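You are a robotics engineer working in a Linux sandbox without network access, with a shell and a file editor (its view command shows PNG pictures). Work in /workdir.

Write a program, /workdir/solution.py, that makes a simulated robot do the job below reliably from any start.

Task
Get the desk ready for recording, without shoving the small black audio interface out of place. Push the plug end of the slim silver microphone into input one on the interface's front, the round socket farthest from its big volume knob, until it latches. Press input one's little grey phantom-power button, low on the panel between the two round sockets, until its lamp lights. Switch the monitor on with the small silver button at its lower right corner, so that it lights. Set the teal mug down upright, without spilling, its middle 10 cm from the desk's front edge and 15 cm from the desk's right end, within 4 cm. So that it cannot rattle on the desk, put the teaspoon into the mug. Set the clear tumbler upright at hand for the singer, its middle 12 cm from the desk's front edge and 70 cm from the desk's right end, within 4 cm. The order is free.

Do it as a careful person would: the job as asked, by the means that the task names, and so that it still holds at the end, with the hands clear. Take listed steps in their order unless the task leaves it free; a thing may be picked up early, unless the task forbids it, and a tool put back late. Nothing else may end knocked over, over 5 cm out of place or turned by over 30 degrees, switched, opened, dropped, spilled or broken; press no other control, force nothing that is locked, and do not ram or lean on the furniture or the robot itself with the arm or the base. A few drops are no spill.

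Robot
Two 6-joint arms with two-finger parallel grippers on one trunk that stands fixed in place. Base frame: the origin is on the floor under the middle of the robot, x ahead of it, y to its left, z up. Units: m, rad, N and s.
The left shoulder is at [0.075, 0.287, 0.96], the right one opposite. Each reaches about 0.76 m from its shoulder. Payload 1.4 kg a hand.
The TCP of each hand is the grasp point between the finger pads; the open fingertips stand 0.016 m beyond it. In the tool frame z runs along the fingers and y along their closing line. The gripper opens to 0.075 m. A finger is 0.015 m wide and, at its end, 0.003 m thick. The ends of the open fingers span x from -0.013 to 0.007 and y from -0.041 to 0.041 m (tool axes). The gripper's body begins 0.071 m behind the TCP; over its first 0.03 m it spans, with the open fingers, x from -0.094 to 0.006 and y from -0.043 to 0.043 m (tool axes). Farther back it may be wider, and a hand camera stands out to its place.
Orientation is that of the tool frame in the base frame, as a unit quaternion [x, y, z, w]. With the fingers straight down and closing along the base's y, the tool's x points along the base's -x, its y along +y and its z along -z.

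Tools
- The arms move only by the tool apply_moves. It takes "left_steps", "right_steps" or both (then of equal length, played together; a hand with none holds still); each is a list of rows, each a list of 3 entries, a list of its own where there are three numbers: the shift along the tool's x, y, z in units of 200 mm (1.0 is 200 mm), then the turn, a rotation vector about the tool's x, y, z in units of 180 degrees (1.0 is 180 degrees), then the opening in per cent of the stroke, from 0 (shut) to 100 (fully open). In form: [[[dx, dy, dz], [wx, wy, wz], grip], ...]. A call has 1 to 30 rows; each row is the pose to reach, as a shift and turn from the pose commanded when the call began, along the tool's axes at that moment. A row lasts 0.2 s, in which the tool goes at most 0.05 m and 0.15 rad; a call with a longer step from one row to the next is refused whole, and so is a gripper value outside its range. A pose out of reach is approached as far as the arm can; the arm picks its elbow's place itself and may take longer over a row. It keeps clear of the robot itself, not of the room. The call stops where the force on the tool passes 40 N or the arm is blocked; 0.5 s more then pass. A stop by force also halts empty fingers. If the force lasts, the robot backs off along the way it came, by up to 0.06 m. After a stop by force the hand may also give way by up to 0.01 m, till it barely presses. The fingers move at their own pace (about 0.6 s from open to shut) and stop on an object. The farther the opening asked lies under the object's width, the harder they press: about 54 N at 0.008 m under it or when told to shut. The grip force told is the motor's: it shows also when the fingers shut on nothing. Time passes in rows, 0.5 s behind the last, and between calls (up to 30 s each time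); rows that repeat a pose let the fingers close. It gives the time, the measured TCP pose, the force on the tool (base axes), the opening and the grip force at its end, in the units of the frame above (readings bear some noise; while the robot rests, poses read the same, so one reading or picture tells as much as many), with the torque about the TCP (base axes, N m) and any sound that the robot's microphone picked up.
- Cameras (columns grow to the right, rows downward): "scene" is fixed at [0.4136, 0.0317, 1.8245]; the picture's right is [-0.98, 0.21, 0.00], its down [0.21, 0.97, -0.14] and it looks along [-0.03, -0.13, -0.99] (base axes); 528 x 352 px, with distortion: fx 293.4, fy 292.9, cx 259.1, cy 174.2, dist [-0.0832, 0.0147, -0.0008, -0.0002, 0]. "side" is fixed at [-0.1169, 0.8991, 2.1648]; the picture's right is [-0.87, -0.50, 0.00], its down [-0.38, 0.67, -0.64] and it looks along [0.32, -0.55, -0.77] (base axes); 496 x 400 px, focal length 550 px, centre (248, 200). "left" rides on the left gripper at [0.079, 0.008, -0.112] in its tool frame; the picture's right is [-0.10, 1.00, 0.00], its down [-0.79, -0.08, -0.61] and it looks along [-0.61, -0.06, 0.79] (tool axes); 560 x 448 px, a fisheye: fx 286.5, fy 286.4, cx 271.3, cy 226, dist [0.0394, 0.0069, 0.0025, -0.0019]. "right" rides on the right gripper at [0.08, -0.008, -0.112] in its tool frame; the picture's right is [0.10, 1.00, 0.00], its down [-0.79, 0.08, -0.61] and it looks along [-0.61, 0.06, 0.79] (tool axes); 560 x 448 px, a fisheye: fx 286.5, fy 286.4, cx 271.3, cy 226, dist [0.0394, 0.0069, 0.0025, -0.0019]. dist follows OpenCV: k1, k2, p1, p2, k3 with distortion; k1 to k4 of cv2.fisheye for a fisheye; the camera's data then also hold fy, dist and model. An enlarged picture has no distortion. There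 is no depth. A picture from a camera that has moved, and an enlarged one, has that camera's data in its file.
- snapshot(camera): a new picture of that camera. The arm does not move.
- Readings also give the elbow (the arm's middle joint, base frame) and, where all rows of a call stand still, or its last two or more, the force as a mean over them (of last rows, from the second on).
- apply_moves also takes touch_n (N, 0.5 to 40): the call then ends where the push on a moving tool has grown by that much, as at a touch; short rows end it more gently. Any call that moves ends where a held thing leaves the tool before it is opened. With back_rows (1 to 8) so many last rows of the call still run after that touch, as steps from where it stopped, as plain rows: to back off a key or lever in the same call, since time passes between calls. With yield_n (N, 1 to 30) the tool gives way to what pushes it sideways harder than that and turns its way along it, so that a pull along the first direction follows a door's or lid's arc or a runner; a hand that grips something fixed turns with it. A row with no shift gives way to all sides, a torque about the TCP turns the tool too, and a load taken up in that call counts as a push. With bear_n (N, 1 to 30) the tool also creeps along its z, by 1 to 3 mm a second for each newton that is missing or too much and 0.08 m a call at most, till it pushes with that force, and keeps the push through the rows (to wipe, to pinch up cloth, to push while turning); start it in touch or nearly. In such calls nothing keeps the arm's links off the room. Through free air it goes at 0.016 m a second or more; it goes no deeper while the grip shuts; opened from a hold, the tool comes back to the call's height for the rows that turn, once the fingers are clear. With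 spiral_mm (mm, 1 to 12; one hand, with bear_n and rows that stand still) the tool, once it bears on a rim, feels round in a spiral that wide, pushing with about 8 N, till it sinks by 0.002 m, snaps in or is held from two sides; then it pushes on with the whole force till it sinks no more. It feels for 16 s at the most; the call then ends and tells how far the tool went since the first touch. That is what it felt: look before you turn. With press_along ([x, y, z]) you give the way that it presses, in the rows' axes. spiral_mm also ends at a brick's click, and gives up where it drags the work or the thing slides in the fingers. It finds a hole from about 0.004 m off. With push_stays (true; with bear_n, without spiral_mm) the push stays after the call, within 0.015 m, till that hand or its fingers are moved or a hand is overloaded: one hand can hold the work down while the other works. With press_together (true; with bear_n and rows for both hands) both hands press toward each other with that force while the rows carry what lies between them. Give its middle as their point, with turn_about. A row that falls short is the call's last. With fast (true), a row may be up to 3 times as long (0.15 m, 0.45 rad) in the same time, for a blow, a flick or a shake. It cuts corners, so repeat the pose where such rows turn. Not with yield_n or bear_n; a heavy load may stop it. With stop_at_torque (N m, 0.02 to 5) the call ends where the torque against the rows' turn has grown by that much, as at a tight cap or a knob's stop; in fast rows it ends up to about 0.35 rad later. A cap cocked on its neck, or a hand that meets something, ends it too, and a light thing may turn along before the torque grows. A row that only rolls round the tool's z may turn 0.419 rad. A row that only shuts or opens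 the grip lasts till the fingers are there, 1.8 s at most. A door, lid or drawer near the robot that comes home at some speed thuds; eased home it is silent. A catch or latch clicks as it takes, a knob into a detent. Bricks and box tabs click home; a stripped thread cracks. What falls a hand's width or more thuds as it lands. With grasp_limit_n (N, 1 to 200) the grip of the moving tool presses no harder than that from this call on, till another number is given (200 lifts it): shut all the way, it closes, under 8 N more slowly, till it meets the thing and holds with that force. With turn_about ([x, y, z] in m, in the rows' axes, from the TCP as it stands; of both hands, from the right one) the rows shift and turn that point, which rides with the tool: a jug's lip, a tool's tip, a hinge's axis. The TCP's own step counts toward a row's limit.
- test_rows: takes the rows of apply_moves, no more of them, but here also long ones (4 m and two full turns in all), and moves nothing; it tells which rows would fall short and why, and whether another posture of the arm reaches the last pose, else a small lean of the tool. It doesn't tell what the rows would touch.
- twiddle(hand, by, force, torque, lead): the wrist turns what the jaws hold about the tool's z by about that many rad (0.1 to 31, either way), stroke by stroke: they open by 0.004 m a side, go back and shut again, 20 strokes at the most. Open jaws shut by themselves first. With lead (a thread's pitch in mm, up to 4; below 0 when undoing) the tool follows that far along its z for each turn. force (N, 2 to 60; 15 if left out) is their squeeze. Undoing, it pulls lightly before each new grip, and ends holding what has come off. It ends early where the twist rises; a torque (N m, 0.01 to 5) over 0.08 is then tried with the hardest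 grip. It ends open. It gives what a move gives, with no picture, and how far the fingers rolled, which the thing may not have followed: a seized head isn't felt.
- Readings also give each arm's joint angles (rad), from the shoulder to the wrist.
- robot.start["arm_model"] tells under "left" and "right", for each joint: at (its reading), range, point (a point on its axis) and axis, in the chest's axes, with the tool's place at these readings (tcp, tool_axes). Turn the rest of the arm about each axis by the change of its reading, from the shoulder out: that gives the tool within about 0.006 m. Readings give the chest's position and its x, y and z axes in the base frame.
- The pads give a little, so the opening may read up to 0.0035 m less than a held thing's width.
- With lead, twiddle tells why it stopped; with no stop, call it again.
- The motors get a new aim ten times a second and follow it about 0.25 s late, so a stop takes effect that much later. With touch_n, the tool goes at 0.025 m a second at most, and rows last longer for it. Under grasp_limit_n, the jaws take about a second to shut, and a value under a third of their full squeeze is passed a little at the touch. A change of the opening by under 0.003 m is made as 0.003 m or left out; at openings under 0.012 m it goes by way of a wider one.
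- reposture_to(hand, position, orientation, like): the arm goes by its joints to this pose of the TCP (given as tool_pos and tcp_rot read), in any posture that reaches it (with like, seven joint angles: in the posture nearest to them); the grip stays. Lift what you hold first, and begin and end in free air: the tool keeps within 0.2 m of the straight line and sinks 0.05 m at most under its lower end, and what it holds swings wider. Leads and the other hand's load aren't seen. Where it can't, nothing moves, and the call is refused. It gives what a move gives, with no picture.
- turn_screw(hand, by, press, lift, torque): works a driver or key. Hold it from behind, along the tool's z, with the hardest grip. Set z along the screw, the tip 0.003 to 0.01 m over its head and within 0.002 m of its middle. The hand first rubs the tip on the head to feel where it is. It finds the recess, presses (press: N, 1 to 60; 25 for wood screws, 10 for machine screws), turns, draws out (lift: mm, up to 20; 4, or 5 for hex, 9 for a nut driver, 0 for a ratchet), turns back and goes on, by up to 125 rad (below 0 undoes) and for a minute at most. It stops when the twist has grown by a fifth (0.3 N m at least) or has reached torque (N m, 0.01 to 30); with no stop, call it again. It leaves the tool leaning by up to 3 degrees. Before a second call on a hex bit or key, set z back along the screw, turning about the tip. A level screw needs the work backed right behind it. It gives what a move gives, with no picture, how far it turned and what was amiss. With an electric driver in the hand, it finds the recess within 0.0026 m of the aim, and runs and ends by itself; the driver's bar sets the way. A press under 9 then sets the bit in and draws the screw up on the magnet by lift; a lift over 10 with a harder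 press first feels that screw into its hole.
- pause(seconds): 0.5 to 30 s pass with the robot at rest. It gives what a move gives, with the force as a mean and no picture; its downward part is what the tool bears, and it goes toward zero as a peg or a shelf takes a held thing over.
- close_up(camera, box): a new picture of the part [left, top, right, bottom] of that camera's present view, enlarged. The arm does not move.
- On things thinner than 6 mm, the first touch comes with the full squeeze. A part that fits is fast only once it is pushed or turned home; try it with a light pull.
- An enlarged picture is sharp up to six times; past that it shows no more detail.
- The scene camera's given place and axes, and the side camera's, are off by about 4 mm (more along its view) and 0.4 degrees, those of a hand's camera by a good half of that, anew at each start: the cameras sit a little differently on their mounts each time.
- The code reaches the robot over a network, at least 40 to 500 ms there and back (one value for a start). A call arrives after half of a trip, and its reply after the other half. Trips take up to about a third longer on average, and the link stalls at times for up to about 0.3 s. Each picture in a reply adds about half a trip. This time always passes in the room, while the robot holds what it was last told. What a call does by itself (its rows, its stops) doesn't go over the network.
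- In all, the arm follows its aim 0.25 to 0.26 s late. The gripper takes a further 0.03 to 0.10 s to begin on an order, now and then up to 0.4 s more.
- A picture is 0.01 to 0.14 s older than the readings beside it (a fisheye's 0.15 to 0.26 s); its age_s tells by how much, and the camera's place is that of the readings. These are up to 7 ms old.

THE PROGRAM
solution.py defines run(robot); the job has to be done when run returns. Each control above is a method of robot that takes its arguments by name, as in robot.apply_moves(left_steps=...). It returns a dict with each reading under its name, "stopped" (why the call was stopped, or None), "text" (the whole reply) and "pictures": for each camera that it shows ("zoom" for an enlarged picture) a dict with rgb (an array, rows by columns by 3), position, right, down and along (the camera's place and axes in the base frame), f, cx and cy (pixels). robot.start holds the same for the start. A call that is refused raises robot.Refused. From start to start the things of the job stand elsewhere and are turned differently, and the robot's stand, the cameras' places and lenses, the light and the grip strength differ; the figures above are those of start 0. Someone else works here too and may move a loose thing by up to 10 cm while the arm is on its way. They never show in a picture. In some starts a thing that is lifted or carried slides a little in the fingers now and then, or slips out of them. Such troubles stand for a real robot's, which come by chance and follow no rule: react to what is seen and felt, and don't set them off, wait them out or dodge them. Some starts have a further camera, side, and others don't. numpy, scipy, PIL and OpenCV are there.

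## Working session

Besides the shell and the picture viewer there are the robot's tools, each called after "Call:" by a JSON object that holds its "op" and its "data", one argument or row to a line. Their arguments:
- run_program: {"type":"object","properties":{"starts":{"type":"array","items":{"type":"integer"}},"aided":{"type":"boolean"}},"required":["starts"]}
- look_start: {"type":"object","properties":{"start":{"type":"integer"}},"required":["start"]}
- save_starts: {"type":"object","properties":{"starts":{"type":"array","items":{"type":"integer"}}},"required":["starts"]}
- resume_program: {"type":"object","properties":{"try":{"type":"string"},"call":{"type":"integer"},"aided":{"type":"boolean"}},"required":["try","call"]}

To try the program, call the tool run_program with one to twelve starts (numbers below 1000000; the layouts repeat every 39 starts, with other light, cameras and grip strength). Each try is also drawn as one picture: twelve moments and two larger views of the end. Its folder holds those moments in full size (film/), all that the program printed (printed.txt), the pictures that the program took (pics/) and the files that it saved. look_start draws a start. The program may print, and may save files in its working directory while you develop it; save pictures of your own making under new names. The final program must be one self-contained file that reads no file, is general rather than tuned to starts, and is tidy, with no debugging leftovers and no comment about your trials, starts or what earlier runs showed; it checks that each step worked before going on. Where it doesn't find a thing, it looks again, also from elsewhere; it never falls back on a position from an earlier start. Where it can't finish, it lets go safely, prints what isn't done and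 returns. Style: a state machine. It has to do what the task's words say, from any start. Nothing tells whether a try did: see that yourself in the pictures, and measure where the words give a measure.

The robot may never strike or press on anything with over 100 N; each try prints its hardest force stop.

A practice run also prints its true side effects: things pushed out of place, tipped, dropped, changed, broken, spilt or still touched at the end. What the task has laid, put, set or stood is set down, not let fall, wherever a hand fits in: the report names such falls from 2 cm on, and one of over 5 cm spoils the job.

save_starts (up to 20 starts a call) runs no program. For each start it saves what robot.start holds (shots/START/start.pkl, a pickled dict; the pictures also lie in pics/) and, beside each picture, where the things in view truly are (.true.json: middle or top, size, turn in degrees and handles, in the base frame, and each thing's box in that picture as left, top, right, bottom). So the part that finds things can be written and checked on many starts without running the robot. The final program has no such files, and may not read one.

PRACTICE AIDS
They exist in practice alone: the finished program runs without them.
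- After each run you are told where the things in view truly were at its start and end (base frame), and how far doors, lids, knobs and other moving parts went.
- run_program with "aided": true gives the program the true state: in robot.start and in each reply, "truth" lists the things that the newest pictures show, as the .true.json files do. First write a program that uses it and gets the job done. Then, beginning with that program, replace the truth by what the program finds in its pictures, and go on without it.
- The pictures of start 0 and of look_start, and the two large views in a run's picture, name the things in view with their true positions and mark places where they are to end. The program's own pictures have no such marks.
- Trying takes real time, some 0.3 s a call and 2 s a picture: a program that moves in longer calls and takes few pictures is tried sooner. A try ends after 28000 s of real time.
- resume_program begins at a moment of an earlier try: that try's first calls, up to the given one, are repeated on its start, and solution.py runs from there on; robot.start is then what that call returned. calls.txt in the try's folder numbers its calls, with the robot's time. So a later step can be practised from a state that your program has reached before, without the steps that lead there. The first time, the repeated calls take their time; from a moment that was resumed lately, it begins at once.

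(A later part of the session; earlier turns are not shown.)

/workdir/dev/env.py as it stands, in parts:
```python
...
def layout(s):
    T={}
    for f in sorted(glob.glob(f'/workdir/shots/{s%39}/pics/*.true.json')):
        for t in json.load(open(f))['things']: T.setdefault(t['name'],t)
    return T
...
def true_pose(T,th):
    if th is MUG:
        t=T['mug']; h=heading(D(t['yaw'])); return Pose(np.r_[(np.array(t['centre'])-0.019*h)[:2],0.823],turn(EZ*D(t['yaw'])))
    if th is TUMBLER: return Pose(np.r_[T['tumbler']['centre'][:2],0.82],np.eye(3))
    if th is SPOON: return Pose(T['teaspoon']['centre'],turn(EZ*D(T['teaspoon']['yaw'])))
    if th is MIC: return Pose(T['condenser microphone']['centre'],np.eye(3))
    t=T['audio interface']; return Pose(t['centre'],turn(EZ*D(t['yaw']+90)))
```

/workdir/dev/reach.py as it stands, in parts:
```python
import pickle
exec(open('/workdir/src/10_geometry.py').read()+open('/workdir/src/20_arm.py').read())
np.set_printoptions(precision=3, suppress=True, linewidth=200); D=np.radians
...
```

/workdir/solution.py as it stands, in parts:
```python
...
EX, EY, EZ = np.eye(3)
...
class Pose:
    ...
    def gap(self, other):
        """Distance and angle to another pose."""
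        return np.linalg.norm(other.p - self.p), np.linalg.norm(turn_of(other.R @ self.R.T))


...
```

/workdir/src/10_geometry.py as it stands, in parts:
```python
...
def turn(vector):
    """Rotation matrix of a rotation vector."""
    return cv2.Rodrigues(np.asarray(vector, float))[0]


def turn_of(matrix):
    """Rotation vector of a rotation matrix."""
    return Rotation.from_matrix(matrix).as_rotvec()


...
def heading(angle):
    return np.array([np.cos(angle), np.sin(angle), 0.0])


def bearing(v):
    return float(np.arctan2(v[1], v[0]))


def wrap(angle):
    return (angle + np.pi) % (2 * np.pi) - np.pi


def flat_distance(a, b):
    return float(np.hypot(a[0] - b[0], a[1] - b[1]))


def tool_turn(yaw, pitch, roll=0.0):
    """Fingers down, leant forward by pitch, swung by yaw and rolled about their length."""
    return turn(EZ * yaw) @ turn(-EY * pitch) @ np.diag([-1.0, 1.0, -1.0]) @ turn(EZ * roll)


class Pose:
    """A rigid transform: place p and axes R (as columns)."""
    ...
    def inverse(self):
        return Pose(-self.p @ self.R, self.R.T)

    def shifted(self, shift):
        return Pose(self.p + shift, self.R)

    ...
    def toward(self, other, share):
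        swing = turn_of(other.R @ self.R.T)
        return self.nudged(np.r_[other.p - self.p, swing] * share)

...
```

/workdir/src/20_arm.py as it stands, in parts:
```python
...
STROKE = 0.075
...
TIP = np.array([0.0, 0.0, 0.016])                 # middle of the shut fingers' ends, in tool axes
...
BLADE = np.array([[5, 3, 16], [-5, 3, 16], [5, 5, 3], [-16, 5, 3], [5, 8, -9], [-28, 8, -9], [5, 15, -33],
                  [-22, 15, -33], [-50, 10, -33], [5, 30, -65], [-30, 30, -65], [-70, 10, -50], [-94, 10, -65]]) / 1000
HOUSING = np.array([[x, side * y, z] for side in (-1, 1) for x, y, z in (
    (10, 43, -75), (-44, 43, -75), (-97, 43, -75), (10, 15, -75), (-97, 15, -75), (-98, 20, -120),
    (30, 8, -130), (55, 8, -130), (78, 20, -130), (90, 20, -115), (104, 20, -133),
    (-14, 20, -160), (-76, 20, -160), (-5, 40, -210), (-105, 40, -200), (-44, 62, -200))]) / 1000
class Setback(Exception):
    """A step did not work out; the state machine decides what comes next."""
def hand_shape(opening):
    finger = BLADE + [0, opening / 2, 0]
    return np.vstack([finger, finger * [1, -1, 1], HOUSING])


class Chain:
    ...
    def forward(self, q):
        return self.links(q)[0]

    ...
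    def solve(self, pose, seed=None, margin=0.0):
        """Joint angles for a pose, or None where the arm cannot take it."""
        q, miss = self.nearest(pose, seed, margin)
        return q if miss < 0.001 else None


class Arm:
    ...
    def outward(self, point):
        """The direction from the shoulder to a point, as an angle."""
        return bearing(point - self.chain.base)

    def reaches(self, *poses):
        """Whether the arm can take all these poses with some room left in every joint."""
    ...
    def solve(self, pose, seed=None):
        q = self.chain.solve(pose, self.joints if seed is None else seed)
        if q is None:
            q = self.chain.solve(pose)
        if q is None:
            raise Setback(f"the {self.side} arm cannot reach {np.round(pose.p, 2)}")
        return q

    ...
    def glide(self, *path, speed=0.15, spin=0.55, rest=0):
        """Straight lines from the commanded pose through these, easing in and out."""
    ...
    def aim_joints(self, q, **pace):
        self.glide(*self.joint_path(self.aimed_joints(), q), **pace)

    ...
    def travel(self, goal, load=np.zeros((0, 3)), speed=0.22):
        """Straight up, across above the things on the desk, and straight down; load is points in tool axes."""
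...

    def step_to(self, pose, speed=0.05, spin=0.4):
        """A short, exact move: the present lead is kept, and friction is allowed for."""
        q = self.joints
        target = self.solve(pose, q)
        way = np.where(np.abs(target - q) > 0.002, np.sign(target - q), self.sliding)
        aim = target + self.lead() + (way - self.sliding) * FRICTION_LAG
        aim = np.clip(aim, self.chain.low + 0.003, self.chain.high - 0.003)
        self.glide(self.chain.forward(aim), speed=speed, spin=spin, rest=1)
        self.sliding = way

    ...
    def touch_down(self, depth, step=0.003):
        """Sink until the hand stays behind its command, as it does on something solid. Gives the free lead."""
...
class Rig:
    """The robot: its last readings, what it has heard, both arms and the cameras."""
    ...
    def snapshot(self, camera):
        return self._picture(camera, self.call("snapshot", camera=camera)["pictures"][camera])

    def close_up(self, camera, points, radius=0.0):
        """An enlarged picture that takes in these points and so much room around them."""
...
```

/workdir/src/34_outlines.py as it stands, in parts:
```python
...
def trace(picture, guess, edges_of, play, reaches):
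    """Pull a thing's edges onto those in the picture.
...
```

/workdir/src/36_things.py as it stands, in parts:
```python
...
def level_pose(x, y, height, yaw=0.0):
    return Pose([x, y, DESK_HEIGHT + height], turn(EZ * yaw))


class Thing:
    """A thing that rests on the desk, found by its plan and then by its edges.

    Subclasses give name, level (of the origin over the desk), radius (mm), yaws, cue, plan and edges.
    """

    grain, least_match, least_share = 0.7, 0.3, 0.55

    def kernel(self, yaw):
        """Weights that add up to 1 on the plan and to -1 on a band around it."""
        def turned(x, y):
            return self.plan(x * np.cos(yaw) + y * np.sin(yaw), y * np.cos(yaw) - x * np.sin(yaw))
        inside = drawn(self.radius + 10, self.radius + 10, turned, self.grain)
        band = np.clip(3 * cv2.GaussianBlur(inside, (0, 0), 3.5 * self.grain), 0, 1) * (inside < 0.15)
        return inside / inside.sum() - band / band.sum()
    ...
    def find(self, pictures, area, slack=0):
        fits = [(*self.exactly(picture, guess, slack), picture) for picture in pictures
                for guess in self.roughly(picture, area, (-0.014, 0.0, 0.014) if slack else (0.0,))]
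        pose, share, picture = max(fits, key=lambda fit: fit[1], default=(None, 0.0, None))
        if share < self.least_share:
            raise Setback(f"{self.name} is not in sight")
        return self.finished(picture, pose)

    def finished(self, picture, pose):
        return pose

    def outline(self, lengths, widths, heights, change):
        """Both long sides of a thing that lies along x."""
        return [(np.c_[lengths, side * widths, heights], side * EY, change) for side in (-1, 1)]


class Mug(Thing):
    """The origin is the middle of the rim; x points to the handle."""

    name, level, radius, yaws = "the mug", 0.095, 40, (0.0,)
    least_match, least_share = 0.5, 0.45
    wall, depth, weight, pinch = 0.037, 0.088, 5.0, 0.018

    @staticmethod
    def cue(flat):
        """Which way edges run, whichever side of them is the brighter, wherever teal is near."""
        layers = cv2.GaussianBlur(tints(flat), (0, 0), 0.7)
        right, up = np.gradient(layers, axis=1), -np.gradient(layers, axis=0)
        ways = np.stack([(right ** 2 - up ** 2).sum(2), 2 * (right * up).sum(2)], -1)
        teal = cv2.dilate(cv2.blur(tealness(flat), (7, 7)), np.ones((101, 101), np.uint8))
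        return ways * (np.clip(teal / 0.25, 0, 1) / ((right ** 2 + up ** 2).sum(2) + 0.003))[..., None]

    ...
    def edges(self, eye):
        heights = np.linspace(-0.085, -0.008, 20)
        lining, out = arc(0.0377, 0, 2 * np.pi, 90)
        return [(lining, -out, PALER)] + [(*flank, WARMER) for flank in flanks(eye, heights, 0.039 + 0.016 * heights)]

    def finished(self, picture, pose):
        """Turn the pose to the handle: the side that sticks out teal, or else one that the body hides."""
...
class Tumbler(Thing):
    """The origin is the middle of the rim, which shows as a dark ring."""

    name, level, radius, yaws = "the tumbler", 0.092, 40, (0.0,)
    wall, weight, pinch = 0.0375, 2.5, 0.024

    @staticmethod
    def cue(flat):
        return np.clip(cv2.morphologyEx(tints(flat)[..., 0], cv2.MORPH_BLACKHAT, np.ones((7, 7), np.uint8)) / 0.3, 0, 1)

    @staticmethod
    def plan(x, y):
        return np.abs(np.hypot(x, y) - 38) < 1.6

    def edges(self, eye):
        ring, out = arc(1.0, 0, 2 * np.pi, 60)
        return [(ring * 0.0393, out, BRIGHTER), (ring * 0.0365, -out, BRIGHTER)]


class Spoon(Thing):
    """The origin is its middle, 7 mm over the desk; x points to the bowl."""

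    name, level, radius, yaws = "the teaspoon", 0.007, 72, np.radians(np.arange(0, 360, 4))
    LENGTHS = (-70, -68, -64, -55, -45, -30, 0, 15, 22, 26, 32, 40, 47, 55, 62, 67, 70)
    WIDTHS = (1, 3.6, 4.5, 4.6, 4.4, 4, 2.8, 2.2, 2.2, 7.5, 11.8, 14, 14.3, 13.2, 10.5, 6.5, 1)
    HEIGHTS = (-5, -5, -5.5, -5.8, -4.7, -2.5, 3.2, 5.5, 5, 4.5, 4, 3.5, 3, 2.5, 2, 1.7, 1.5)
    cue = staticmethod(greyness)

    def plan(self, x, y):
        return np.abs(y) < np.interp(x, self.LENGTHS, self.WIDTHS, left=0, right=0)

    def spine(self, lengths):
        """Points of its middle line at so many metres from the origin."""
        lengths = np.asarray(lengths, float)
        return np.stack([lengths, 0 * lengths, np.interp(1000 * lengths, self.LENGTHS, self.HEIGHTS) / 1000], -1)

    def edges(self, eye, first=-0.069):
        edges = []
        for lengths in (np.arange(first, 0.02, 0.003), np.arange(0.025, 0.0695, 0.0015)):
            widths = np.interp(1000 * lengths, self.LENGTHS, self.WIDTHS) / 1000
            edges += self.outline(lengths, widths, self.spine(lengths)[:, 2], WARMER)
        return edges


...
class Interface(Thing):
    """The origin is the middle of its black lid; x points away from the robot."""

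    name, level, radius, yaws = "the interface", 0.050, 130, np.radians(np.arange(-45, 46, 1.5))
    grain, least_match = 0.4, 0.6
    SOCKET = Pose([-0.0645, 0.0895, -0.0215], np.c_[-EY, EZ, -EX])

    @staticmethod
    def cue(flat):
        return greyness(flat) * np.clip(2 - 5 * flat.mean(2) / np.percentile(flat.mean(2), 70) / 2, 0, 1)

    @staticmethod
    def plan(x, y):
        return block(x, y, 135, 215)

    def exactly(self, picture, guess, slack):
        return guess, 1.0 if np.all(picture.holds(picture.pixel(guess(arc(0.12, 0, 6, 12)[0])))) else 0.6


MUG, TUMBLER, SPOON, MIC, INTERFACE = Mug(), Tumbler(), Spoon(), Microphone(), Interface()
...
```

```bash
cd /workdir && python3 - <<'E'
s=open('src/20_arm.py').read()
s=s.replace('''    def step_to(self, pose''','''    def follow(self, path, **pace):
        """Take the hand itself along a path: the present lead, which bears any load, is kept."""
        q, lead, aims = self.joints, self.lead(), []
        for pose in path:
            q = self.solve(pose, q)
            aims.append(self.chain.forward(np.clip(q + lead, self.chain.low + 0.003, self.chain.high - 0.003)))
        self.glide(*aims, **pace)

    def step_to(self, pose''')
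open('src/20_arm.py','w').write(s)
s=open('src/36_things.py').read()
s=s.replace("    wall, depth, weight, pinch = 0.037, 0.088, 5.0, 0.018\n","    wall, depth, weight, pinch = 0.037, 0.088, 5.0, 0.018\n    posts = np.array([[0, 0, 0, 0.040], [0.058, 0, -0.008, 0.018]])\n")
s=s.replace("    wall, weight, pinch = 0.0375, 2.5, 0.024\n","    wall, weight, pinch = 0.0375, 2.5, 0.024\n    posts = np.array([[0, 0, 0, 0.040]])\n")
s=s.replace("    cue = staticmethod(greyness)\n\n    def plan(self, x, y):","    posts = np.array([[x, 0, 0.007, 0.006 if x < 0.03 else 0.014] for x in np.linspace(-0.065, 0.057, 11)])\n    cue = staticmethod(greyness)\n\n    def plan(self, x, y):")
s=s.replace("    cue = staticmethod(greyness)\n\n    @staticmethod\n    def plan(x, y):\n        return np.abs(y) < np.interp(x, (-80","    posts = np.array([[x, 0, 0.011, 0.011] for x in np.linspace(-0.07, 0.07, 9)])\n    cue = staticmethod(greyness)\n\n    @staticmethod\n    def plan(x, y):\n        return np.abs(y) < np.interp(x, (-80")
s=s.replace("np.c_[-EY, EZ, -EX])\n","np.c_[-EY, EZ, -EX])\n    posts = np.array([[x, y, 0.018, 0.033] for x in (-0.048, 0, 0.038) for y in np.linspace(-0.082, 0.082, 6)])\n",1)
open('src/36_things.py','w').write(s)
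E
cat > src/40_desk.py <<'E'


# ---------------------------------------------------------------- the desk

GOALS = {MUG: (0.10, 0.15), TUMBLER: (0.12, 0.70)}        # from the front edge and the right end
NEAR_ENOUGH = 0.022


class Desk:
    """Where the desk's corner and the things on it were last seen."""

    def __init__(self):
        self.corner, self.places = None, {}

    def goal(self, vessel):
        return self.corner([*GOALS[vessel], vessel.level])

    def margin(self, points):
        """How far the outermost of these points lies inside the desk's edges."""
        return float(self.corner.inverse()(np.atleast_2d(points))[:, :2].min())

    def clearance(self, points, without=(), radii=0.0):
        """The least distance from these points to the things on the desk."""
        least = 1.0
        for thing, pose in self.places.items():
            if thing not in without:
                offsets = np.atleast_2d(points)[:, None] - pose(thing.posts[:, :3])
                beside = np.hypot(offsets[..., 0], offsets[..., 1]) - thing.posts[:, 3] - np.reshape(radii, (-1, 1))
                over = offsets[..., 2]
                outside = np.hypot(np.maximum(beside, 0), np.maximum(over, 0))
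                least = min(least, np.min(outside + np.minimum(np.maximum(beside, over), 0)))
        return float(least)

    def room(self, thing, pose, without=()):
        """The least distance from a thing at a pose to the others."""
        feet = pose(thing.posts[:, :3] * [1, 1, 0] - thing.level * EZ)
        return self.clearance(feet, (thing, *without), thing.posts[:, 3])

    def hand_room(self, pose, opening, without=()):
        """The least distance from a hand to the things, and from its housing to the desk."""
        return min(self.clearance(pose(hand_shape(opening)), without), pose(HOUSING)[:, 2].min() - DESK_HEIGHT - 0.005)
E
cat > src/50_loose.py <<'E'


# ---------------------------------------------------------------- handling loose things

PINCH_OPENING = 0.026


def upright(pose, thing):
    """The pose of a thing that rests on the desk, without its tilt and height errors."""
    return level_pose(*pose.p[:2], thing.level, bearing(pose.R[:, 0]))


def look_at(rig, arm, thing, pose, reach=0.035):
    """A resting thing's pose as the arm's own camera and readings have it."""
    picture = rig.close_up(arm.side, pose(thing.posts[:, :3]), reach + thing.posts[:, 3].max())
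    return thing.find([picture], (Pose(pose.p, np.eye(3)), (reach, reach)), slack=1)


def look_in_hand(rig, arm, thing, grip):
    """Where a held thing sits in the tool's axes; grip is where it sat before."""
    guess = arm.pose @ grip
    picture = rig.close_up(arm.side, guess(thing.posts[:, :3]), 0.012 + thing.posts[:, 3].max())
    pose, share = thing.held(picture, guess)
    print("held", thing.name, round(share, 2), (guess.inverse()(pose.p) * 1e3).round(1), np.degrees(turn_of(guess.R.T @ pose.R)).round(0), arm.width)
    if share < thing.least_held_share:
        raise Setback(f"{thing.name} is not in the hand")
    return arm.pose.inverse() @ pose


def low_way(desk, arm, thing, grip, start, end, without=()):
    """The lowest straight way for the hand that takes a held thing from one pose to another, or None."""
    count = int(max(start.gap(end)[0] / 0.02, start.gap(end)[1] / 0.1)) + 2
    for height in (0.02, 0.035, 0.06, 0.09, 0.12):
        poses = [start.toward(end, share).shifted(height * EZ) for share in np.linspace(0, 1, count)]
        hands = [pose @ grip.inverse() for pose in poses]
        if all(desk.room(thing, pose, without) > 0.008 and desk.hand_room(hand, 0.02, (thing, *without)) > 0.008
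               for pose, hand in zip(poses, hands)) and arm.reaches(*hands):
            return hands
    return None


# The mug and the tumbler are pinched by their walls.

def rim_grips(desk, arm, vessel, pose):
    """Tool poses in the vessel's axes that pinch its wall, the handiest first."""
    natural, options = arm.outward(pose.p) - bearing(pose.R[:, 0]), []
    for swing in np.arange(-75, 76, 15):
        for pitch in (22, 10, 34, 0, 45):
            for side in (-1, 1):
                R = tool_turn(natural + swing * DEGREE, pitch * DEGREE)
                tool = Pose(side * vessel.wall * R[:, 1] - vessel.pinch * EZ - R @ TIP, R)
                room = desk.hand_room(pose @ tool, PINCH_OPENING, (vessel,))
                if vessel is MUG:
                    room = min(room, 0.04 * (abs(bearing(side * R[:, 1])) - 45 * DEGREE))
                if room > 0.005:
                    options.append((abs(swing) + 1.5 * abs(pitch - 22) + 3000 * max(0.025 - room, 0), tool))
    return [tool for _, tool in sorted(options, key=lambda option: option[0])]


def plan_vessel(desk, arm, vessel, spot):
    """A grip by which the arm can take a vessel to a spot, and the turn that it gets on the way; or None."""
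    start = desk.places[vessel]
    riders = (SPOON,) if vessel is MUG and desk.spoon_in_mug() else ()
    for tool in rim_grips(desk, arm, vessel, start):
        if not arm.reaches(start @ tool, (start @ tool).shifted(0.06 * EZ)):
            continue
        for spin in (0.0, -0.4, 0.4, -0.8, 0.8):
            end = Pose(spot, turn(EZ * spin) @ start.R)
            if (desk.room(vessel, end, riders) > 0.005 and arm.reaches(end @ tool)
                    and desk.hand_room(end @ tool, PINCH_OPENING, (vessel, *riders)) > 0.008
                    and low_way(desk, arm, vessel, tool.inverse(), start, end, riders)):
                return tool, spin, riders
    return None


def move_vessel(rig, desk, arm, vessel, spot):
    plan = plan_vessel(desk, arm, vessel, spot)
    if plan is None:
        raise Setback(f"there is no way to take {vessel.name} to its place")
    tool, spin, riders = plan
    known = desk.places[vessel]
    arm.opening = STROKE
    arm.travel((known @ tool).shifted(0.09 * EZ))
    seen = look_at(rig, arm, vessel, known)
    arm.opening = PINCH_OPENING
    arm.step_to(Pose(seen.p, known.R) @ tool.shifted(0.045 * EZ), speed=0.08)
    seen = Pose(look_at(rig, arm, vessel, seen, 0.012).p, known.R)
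    arm.step_to(seen @ tool.shifted((vessel.pinch + 0.008) * EZ))
    arm.step_to(seen @ tool, speed=0.03)
    print("pinch", ((seen @ tool).inverse()(arm.pose.p) * 1e3).round(1), (seen.p - known.p).round(3))
    free_lead = arm.lead()
    arm.grip(0.0, grasp_limit_n=45)
    grip = tool.inverse()
    start = arm.pose @ grip
    drift = np.clip(seen.p - known.p, -0.008, 0.008)
    end = Pose([*(spot + drift)[:2], start.p[2]], turn(EZ * spin) @ start.R)
    way = low_way(desk, arm, vessel, grip, start, end, riders)
    try:
        if way is None:
            raise Setback(f"the way for {vessel.name} is not free")
        arm.lean(arm.joints + free_lead, vessel.weight * EZ, start.p - 0.05 * EZ, speed=0.03)
        print("lean", ((arm.pose @ grip).p - start.p) * 1e3, arm.width)
        for _ in range(2):
            arm.step_to(way[0], speed=0.03)
            print("lift", ((arm.pose @ grip).p - start.p) * 1e3)
        look_in_hand(rig, arm, vessel, grip)
        arm.follow(way, speed=0.07, spin=0.25, rest=1)
        look_in_hand(rig, arm, vessel, grip)
    finally:
        here = arm.pose @ grip
        down = Pose([*here.p[:2], start.p[2]], turn(EZ * (bearing(here.R[:, 0]) - bearing(start.R[:, 0]))) @ start.R)
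        arm.follow([(down @ tool).shifted(0.004 * EZ)], speed=0.025)
        arm.aim_joints(arm.solve((down @ tool).shifted(-0.003 * EZ)) + free_lead, speed=0.02, rest=1)
        print("down", ((arm.pose @ grip).p - down.p) * 1e3)
        arm.grip(PINCH_OPENING)
        arm.glide(arm.aim.shifted((vessel.pinch + 0.025) * EZ), speed=0.05)


# The teaspoon is pinched across its handle.

SPOON_SLOPE = 66 * DEGREE


def handle_grip(along, yaw, pitch, lean):
    """The tool's pose in the spoon's axes, with the fingers' ends on the desk astride the handle."""
    R = turn(EX * lean * DEGREE) @ tool_turn(yaw, pitch * DEGREE)
    tool = Pose(SPOON.spine(along) - R @ TIP, R)
    return tool.shifted(R[:, 2] * -(tool(hand_shape(PINCH_OPENING))[:, 2].min() + SPOON.level) / R[2, 2])


def can_pinch(desk, arm, spoon, tool):
    pose = spoon @ tool
    return (desk.margin(pose(hand_shape(PINCH_OPENING)[np.r_[0:2, len(BLADE):len(BLADE) + 2]])) > 0.012
            and desk.hand_room(pose, PINCH_OPENING, (SPOON,)) > 0.012 and arm.reaches(pose, pose.shifted(0.05 * EZ)))


def dipping_grip(desk, arm, spoon):
    """A grip near the handle's end, with the bowl on the camera's side, so that it can be hung into the mug."""
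    for pitch in (-15, -8, 0, 6):
        for along in (-0.038, -0.031):
            tool = handle_grip(along, np.pi, pitch, 0)
            if can_pinch(desk, arm, spoon, tool):
                return tool
    return None


def plan_turning(rig, desk):
    """An arm, a grip at the spoon's middle and a place from which the spoon can be dipped; or None."""
    spoon = desk.places[SPOON]
    spots = [desk.corner @ Pose([x, y, SPOON.level], turn(EZ * yaw)) for x in (0.06, 0.09, 0.12, 0.15)
             for y in np.arange(0.10, 0.56, 0.05) for yaw in np.radians(np.arange(0, 360, 20))]

    def awkwardness(spot):
        return (flat_distance(spot.p, spoon.p) + 0.03 * spoon.gap(spot)[1]
                + 0.1 * max(abs(wrap(bearing(-spot.R[:, 0]) - rig.right.outward(spot.p))) - 1.0, 0))

    spots = [spot for spot in spots if desk.margin(spot(SPOON.posts[:, :3])) > 0.025 and desk.room(SPOON, spot) > 0.035]
    spots = (spot for spot in sorted(spots, key=awkwardness) if dipping_grip(desk, rig.right, spot))
    spots = [spot for spot, _ in zip(spots, range(40))]
    tilts = sorted(((pitch, lean) for pitch in (0, -12, 12, 24, 36) for lean in (0, -9, 9, -18, 18)),
                   key=lambda tilt: abs(tilt[0]) + 2.5 * abs(tilt[1]))
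    for arm in (rig.right, rig.left):
        for pitch, lean in tilts:
            for along in (-0.012, 0.004, -0.028):
                for yaw in (0.0, np.pi):
                    tool = handle_grip(along, yaw, pitch, lean)
                    if can_pinch(desk, arm, spoon, tool):
                        for spot in spots:
                            if can_pinch(desk, arm, spot, tool):
                                return arm, tool, spot
    return None


def pick_spoon(rig, desk, arm, tool):
    """Pinch the spoon and lift it a little. Gives its pose in the tool's axes."""
    known = desk.places[SPOON]
    arm.opening = STROKE
    arm.travel((known @ tool).shifted(0.07 * EZ))
    seen = look_at(rig, arm, SPOON, known)
    if abs(wrap(bearing(seen.R[:, 0]) - bearing(known.R[:, 0]))) > 0.25:
        raise Setback("the teaspoon has been moved")
    arm.step_to((upright(seen, SPOON) @ tool).shifted((seen.p[2] - known.p[2] + 0.035) * EZ), speed=0.08)
    seen = look_at(rig, arm, SPOON, seen, 0.012)
    handle = seen(SPOON.spine(tool(TIP)[0]))
    level = upright(seen, SPOON)
    level = level.shifted(handle - level(SPOON.spine(tool(TIP)[0])))
    arm.opening = PINCH_OPENING
    arm.step_to((level @ tool).shifted(0.016 * EZ))
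    arm.step_to((level @ tool).shifted(0.008 * EZ))
    free_lead = arm.touch_down(0.024)
    print("touch", ((arm.pose.p - (level @ tool).p) @ level.R * 1e3).round(1), (seen.p - known.p).round(3))
    arm.lean(arm.joints + free_lead, -0.5 * EZ, arm.pose(TIP))
    arm.grip(0.0, grasp_limit_n=45)
    grip = tool.inverse()
    arm.glide(arm.aim.shifted(0.03 * EZ), speed=0.04, rest=1)
    return look_in_hand(rig, arm, SPOON, grip)


def lay_spoon(arm, pose):
    """Lower the hand from above a pose until the fingers touch the desk, and let go."""
    arm.step_to(pose.shifted(0.014 * EZ))
    free_lead = arm.touch_down(0.03)
    arm.lean(arm.joints + free_lead, 0 * EZ, arm.pose(TIP))
    arm.grip(0.018)
    arm.glide(arm.aim.shifted(0.04 * EZ), speed=0.05)


def turn_spoon(rig, desk, arm, tool, spot):
    grip = pick_spoon(rig, desk, arm, tool)
    way = low_way(desk, arm, SPOON, tool.inverse(), desk.places[SPOON], spot)
    if way:
        arm.glide(*way, speed=0.1, rest=1)
    else:
        arm.travel((spot @ tool).shifted(0.03 * EZ), grip(SPOON.posts[:, :3]), speed=0.12)
    lay_spoon(arm, spot @ tool)


def dipped(mug, away):
    """The spoon's pose with its bowl just over the mug's bottom and its handle sloping up and away."""
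    R = turn(EZ * (away + np.pi)) @ turn(EY * SPOON_SLOPE)
    return Pose(mug.p - 0.015 * heading(away) - (MUG.depth - 0.003) * EZ - R @ SPOON.spine(0.07), R)


def dip_spoon(rig, desk, arm, tool):
    known = desk.places[MUG]
    grip = pick_spoon(rig, desk, arm, tool)
    ways = (arm.outward(known.p) + swing * DEGREE for swing in (0, -15, 15, -30, 30, -45, 45))

    def hand(mug, rise=0.0, back=0.0):
        return (dipped(mug, away) @ grip.inverse()).shifted(rise * EZ - back * heading(away))

    for away in ways:
        if arm.reaches(hand(known), hand(known, 0.11), hand(known, 0.11, 0.09)):
            break
    arm.travel(hand(known, 0.11, 0.09), grip(SPOON.posts[:, :3]), speed=0.15)
    seen = look_at(rig, arm, MUG, known)
    grip = look_in_hand(rig, arm, SPOON, grip)
    arm.step_to(hand(seen, 0.105), speed=0.08)
    arm.step_to(hand(seen, 0.06))
    rig.snapshot(arm.side)
    arm.step_to(hand(seen, 0.02))
    print("mug", (look_at(rig, arm, MUG, seen, 0.012).p - seen.p).round(4))
    arm.step_to(hand(seen), speed=0.02)
    print("dip", (arm.pose.p - hand(seen).p).round(4))
    rig.snapshot(arm.side)
    arm.grip(0.022)
    rig.snapshot(arm.side)
    arm.glide(arm.aim.shifted(-0.04 * arm.aim.R[:, 2] + 0.02 * EZ), speed=0.05)
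    rig.snapshot(arm.side)
E
python3 - <<'E'
s=open('/workdir/src/36_things.py').read()
s=s.replace('''    def finished(self, picture, pose):
        return pose
''','''    def finished(self, picture, pose):
        return pose

    def held(self, picture, guess):
        """The pose and its share of edges, when a hand holds it about as guessed."""
        return trace(picture, guess, self.edges, [0.005, 0.003, 0.005, 0.1, 0.1, 0.05], [0.007, 0.004, 0.002, 0.001])
''',1)
s=s.replace("grain, least_match, least_share = 0.7, 0.3, 0.55","grain, least_match, least_share, least_held_share = 0.7, 0.3, 0.55, 0.0")
open('/workdir/src/36_things.py','w').write(s)
s=open('/workdir/src/40_desk.py').read()
s=s.replace('''    def margin(self''','''    def spoon_in_mug(self):
        return SPOON in self.places and self.places[SPOON].p[2] > DESK_HEIGHT + 0.04

    def margin(self''')
open('/workdir/src/40_desk.py','w').write(s)
E
cat > dev/p1.py <<'E'
exec(open('dev/env.py').read())
def setup(s):
    st=pickle.load(open(f'shots/{s}/start.pkl','rb'))
    class Rb: start=st
    rig=Rig(Rb); T=layout(s); desk=Desk(); X,Y,_=T['desk front']['top']; desk.corner=level_pose(X-0.13,Y-0.67,0)
    for th in (MUG,TUMBLER,SPOON,MIC,INTERFACE): desk.places[th]=upright(true_pose(T,th),th)
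    return rig,desk
def tilt(tool): return (round(np.degrees(np.arcsin(-tool.R[2,0]))),round(np.degrees(np.arcsin(tool.R[2,1]))))
if __name__=='__main__':
  for s in range(39):
    rig,desk=setup(s); t=time.time(); g=dipping_grip(desk,rig.right,desk.places[SPOON])
    if g: o=f"dip {tilt(g)}"
    else:
        p=plan_turning(rig,desk); o="NONE" if p is None else f"turn {p[0].side[0]} {tilt(p[1])} d{flat_distance(p[2].p,desk.places[SPOON].p):.2f} a{np.degrees(p[2].gap(desk.places[SPOON])[1]):.0f} low{low_way(desk,p[0],SPOON,p[1].inverse(),desk.places[SPOON],p[2]) is not None:d}"
    m=desk.places[MUG]; desk.places[SPOON]=dipped(m,rig.right.outward(m.p))
    pm=plan_vessel(desk,rig.right,MUG,desk.goal(MUG)); del desk.places[MIC]
    pt=plan_vessel(desk,rig.left,TUMBLER,desk.goal(TUMBLER))
    print(s,o,'| mug',pm and (tilt(pm[0]),pm[1]),'| tum',pt and (tilt(pt[0]),pt[1]),round(time.time()-t,1))
E
python3 dev/p1.py
```

```text
0 turn r (0, 0) d0.03 a94 low1 | mug ((22, 0), 0.0) | tum ((22, 0), 0.0) 0.3
1 dip (-15, 0) | mug ((22, 0), 0.0) | tum ((22, 0), 0.0) 0.1
2 dip (-15, 0) | mug ((22, 0), 0.0) | tum ((22, 0), 0.0) 0.1
3 dip (-15, 0) | mug ((22, 0), 0.0) | tum ((22, 0), 0.0) 0.1
4 dip (-15, 0) | mug ((22, 0), 0.0) | tum ((22, 0), 0.0) 0.1
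5 dip (-15, 0) | mug ((22, 0), 0.0) | tum ((22, 0), 0.0) 0.1
6 turn r (0, 0) d0.01 a105 low1 | mug ((22, 0), 0.0) | tum ((22, 0), 0.0) 0.3
7 dip (-15, 0) | mug ((22, 0), 0.0) | tum ((22, 0), 0.0) 0.1
8 dip (-15, 0) | mug ((22, 0), 0.0) | tum ((22, 0), 0.0) 0.1
9 dip (-15, 0) | mug ((22, 0), 0.0) | tum ((22, 0), 0.0) 0.1
10 turn r (0, 0) d0.03 a96 low1 | mug ((22, 0), 0.0) | tum ((22, 0), 0.0) 0.3
11 turn r (0, 0) d0.05 a91 low1 | mug ((22, 0), 0.0) | tum ((22, 0), 0.0) 0.4
12 dip (-15, 0) | mug ((22, 0), 0.0) | tum ((22, 0), 0.0) 0.1
13 turn r (12, 0) d0.03 a7 low1 | mug ((22, 0), 0.0) | tum ((22, 0), 0.0) 0.3
14 turn r (0, 0) d0.05 a61 low1 | mug ((22, 0), 0.0) | tum ((22, 0), 0.0) 0.3
15 dip (-15, 0) | mug ((22, 0), 0.0) | tum ((22, 0), 0.0) 0.1
16 dip (-15, 0) | mug ((22, 0), 0.0) | tum ((22, 0), 0.0) 0.1
17 dip (-15, 0) | mug ((22, 0), 0.0) | tum ((22, 0), 0.0) 0.1
18 turn r (12, 0) d0.04 a6 low1 | mug ((22, 0), 0.0) | tum ((22, 0), 0.0) 0.3
19 dip (0, 0) | mug ((22, 0), 0.0) | tum ((22, 0), 0.0) 0.1
20 dip (-15, 0) | mug ((22, 0), 0.0) | tum ((22, 0), 0.0) 0.1
21 dip (-15, 0) | mug ((22, 0), 0.0) | tum ((22, 0), 0.0) 0.1
22 dip (-15, 0) | mug ((22, 0), 0.0) | tum ((22, 0), 0.0) 0.1
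23 dip (-15, 0) | mug ((22, 0), 0.0) | tum ((22, 0), 0.0) 0.1
24 turn r (12, 0) d0.02 a18 low1 | mug ((22, 0), 0.0) | tum ((22, 0), 0.0) 0.3
25 dip (-15, 0) | mug ((22, 0), 0.0) | tum ((22, 0), 0.0) 0.1
26 dip (-15, 0) | mug ((22, 0), 0.0) | tum ((22, 0), 0.0) 0.1
27 dip (-8, 0) | mug ((22, 0), 0.0) | tum ((22, 0), 0.0) 0.1
28 dip (-15, 0) | mug ((22, 0), 0.0) | tum ((22, 0), 0.0) 0.1
29 dip (-15, 0) | mug ((22, 0), 0.0) | tum ((22, 0), 0.0) 0.1
30 dip (-8, 0) | mug ((22, 0), 0.0) | tum ((22, 0), 0.0) 0.1
31 dip (0, 0) | mug ((22, 0), 0.0) | tum ((22, 0), 0.0) 0.1
32 turn r (0, 0) d0.03 a98 low1 | mug ((22, 0), 0.0) | tum ((22, 0), 0.0) 0.4
33 turn r (0, 0) d0.05 a58 low1 | mug ((22, 0), 0.0) | tum ((22, 0), 0.0) 0.9
34 turn r (0, 0) d0.02 a69 low1 | mug ((22, 0), 0.0) | tum ((22, 0), 0.0) 0.3
35 dip (-15, 0) | mug ((22, 0), 0.0) | tum ((22, 0), 0.0) 0.1
36 turn r (0, 0) d0.03 a38 low1 | mug ((22, 0), 0.0) | tum ((22, 0), 0.0) 0.3
37 dip (-15, 0) | mug ((22, 0), 0.0) | tum ((22, 0), 0.0) 0.1
38 dip (-15, 0) | mug ((22, 0), 0.0) | tum ((22, 0), 0.0) 0.1
```

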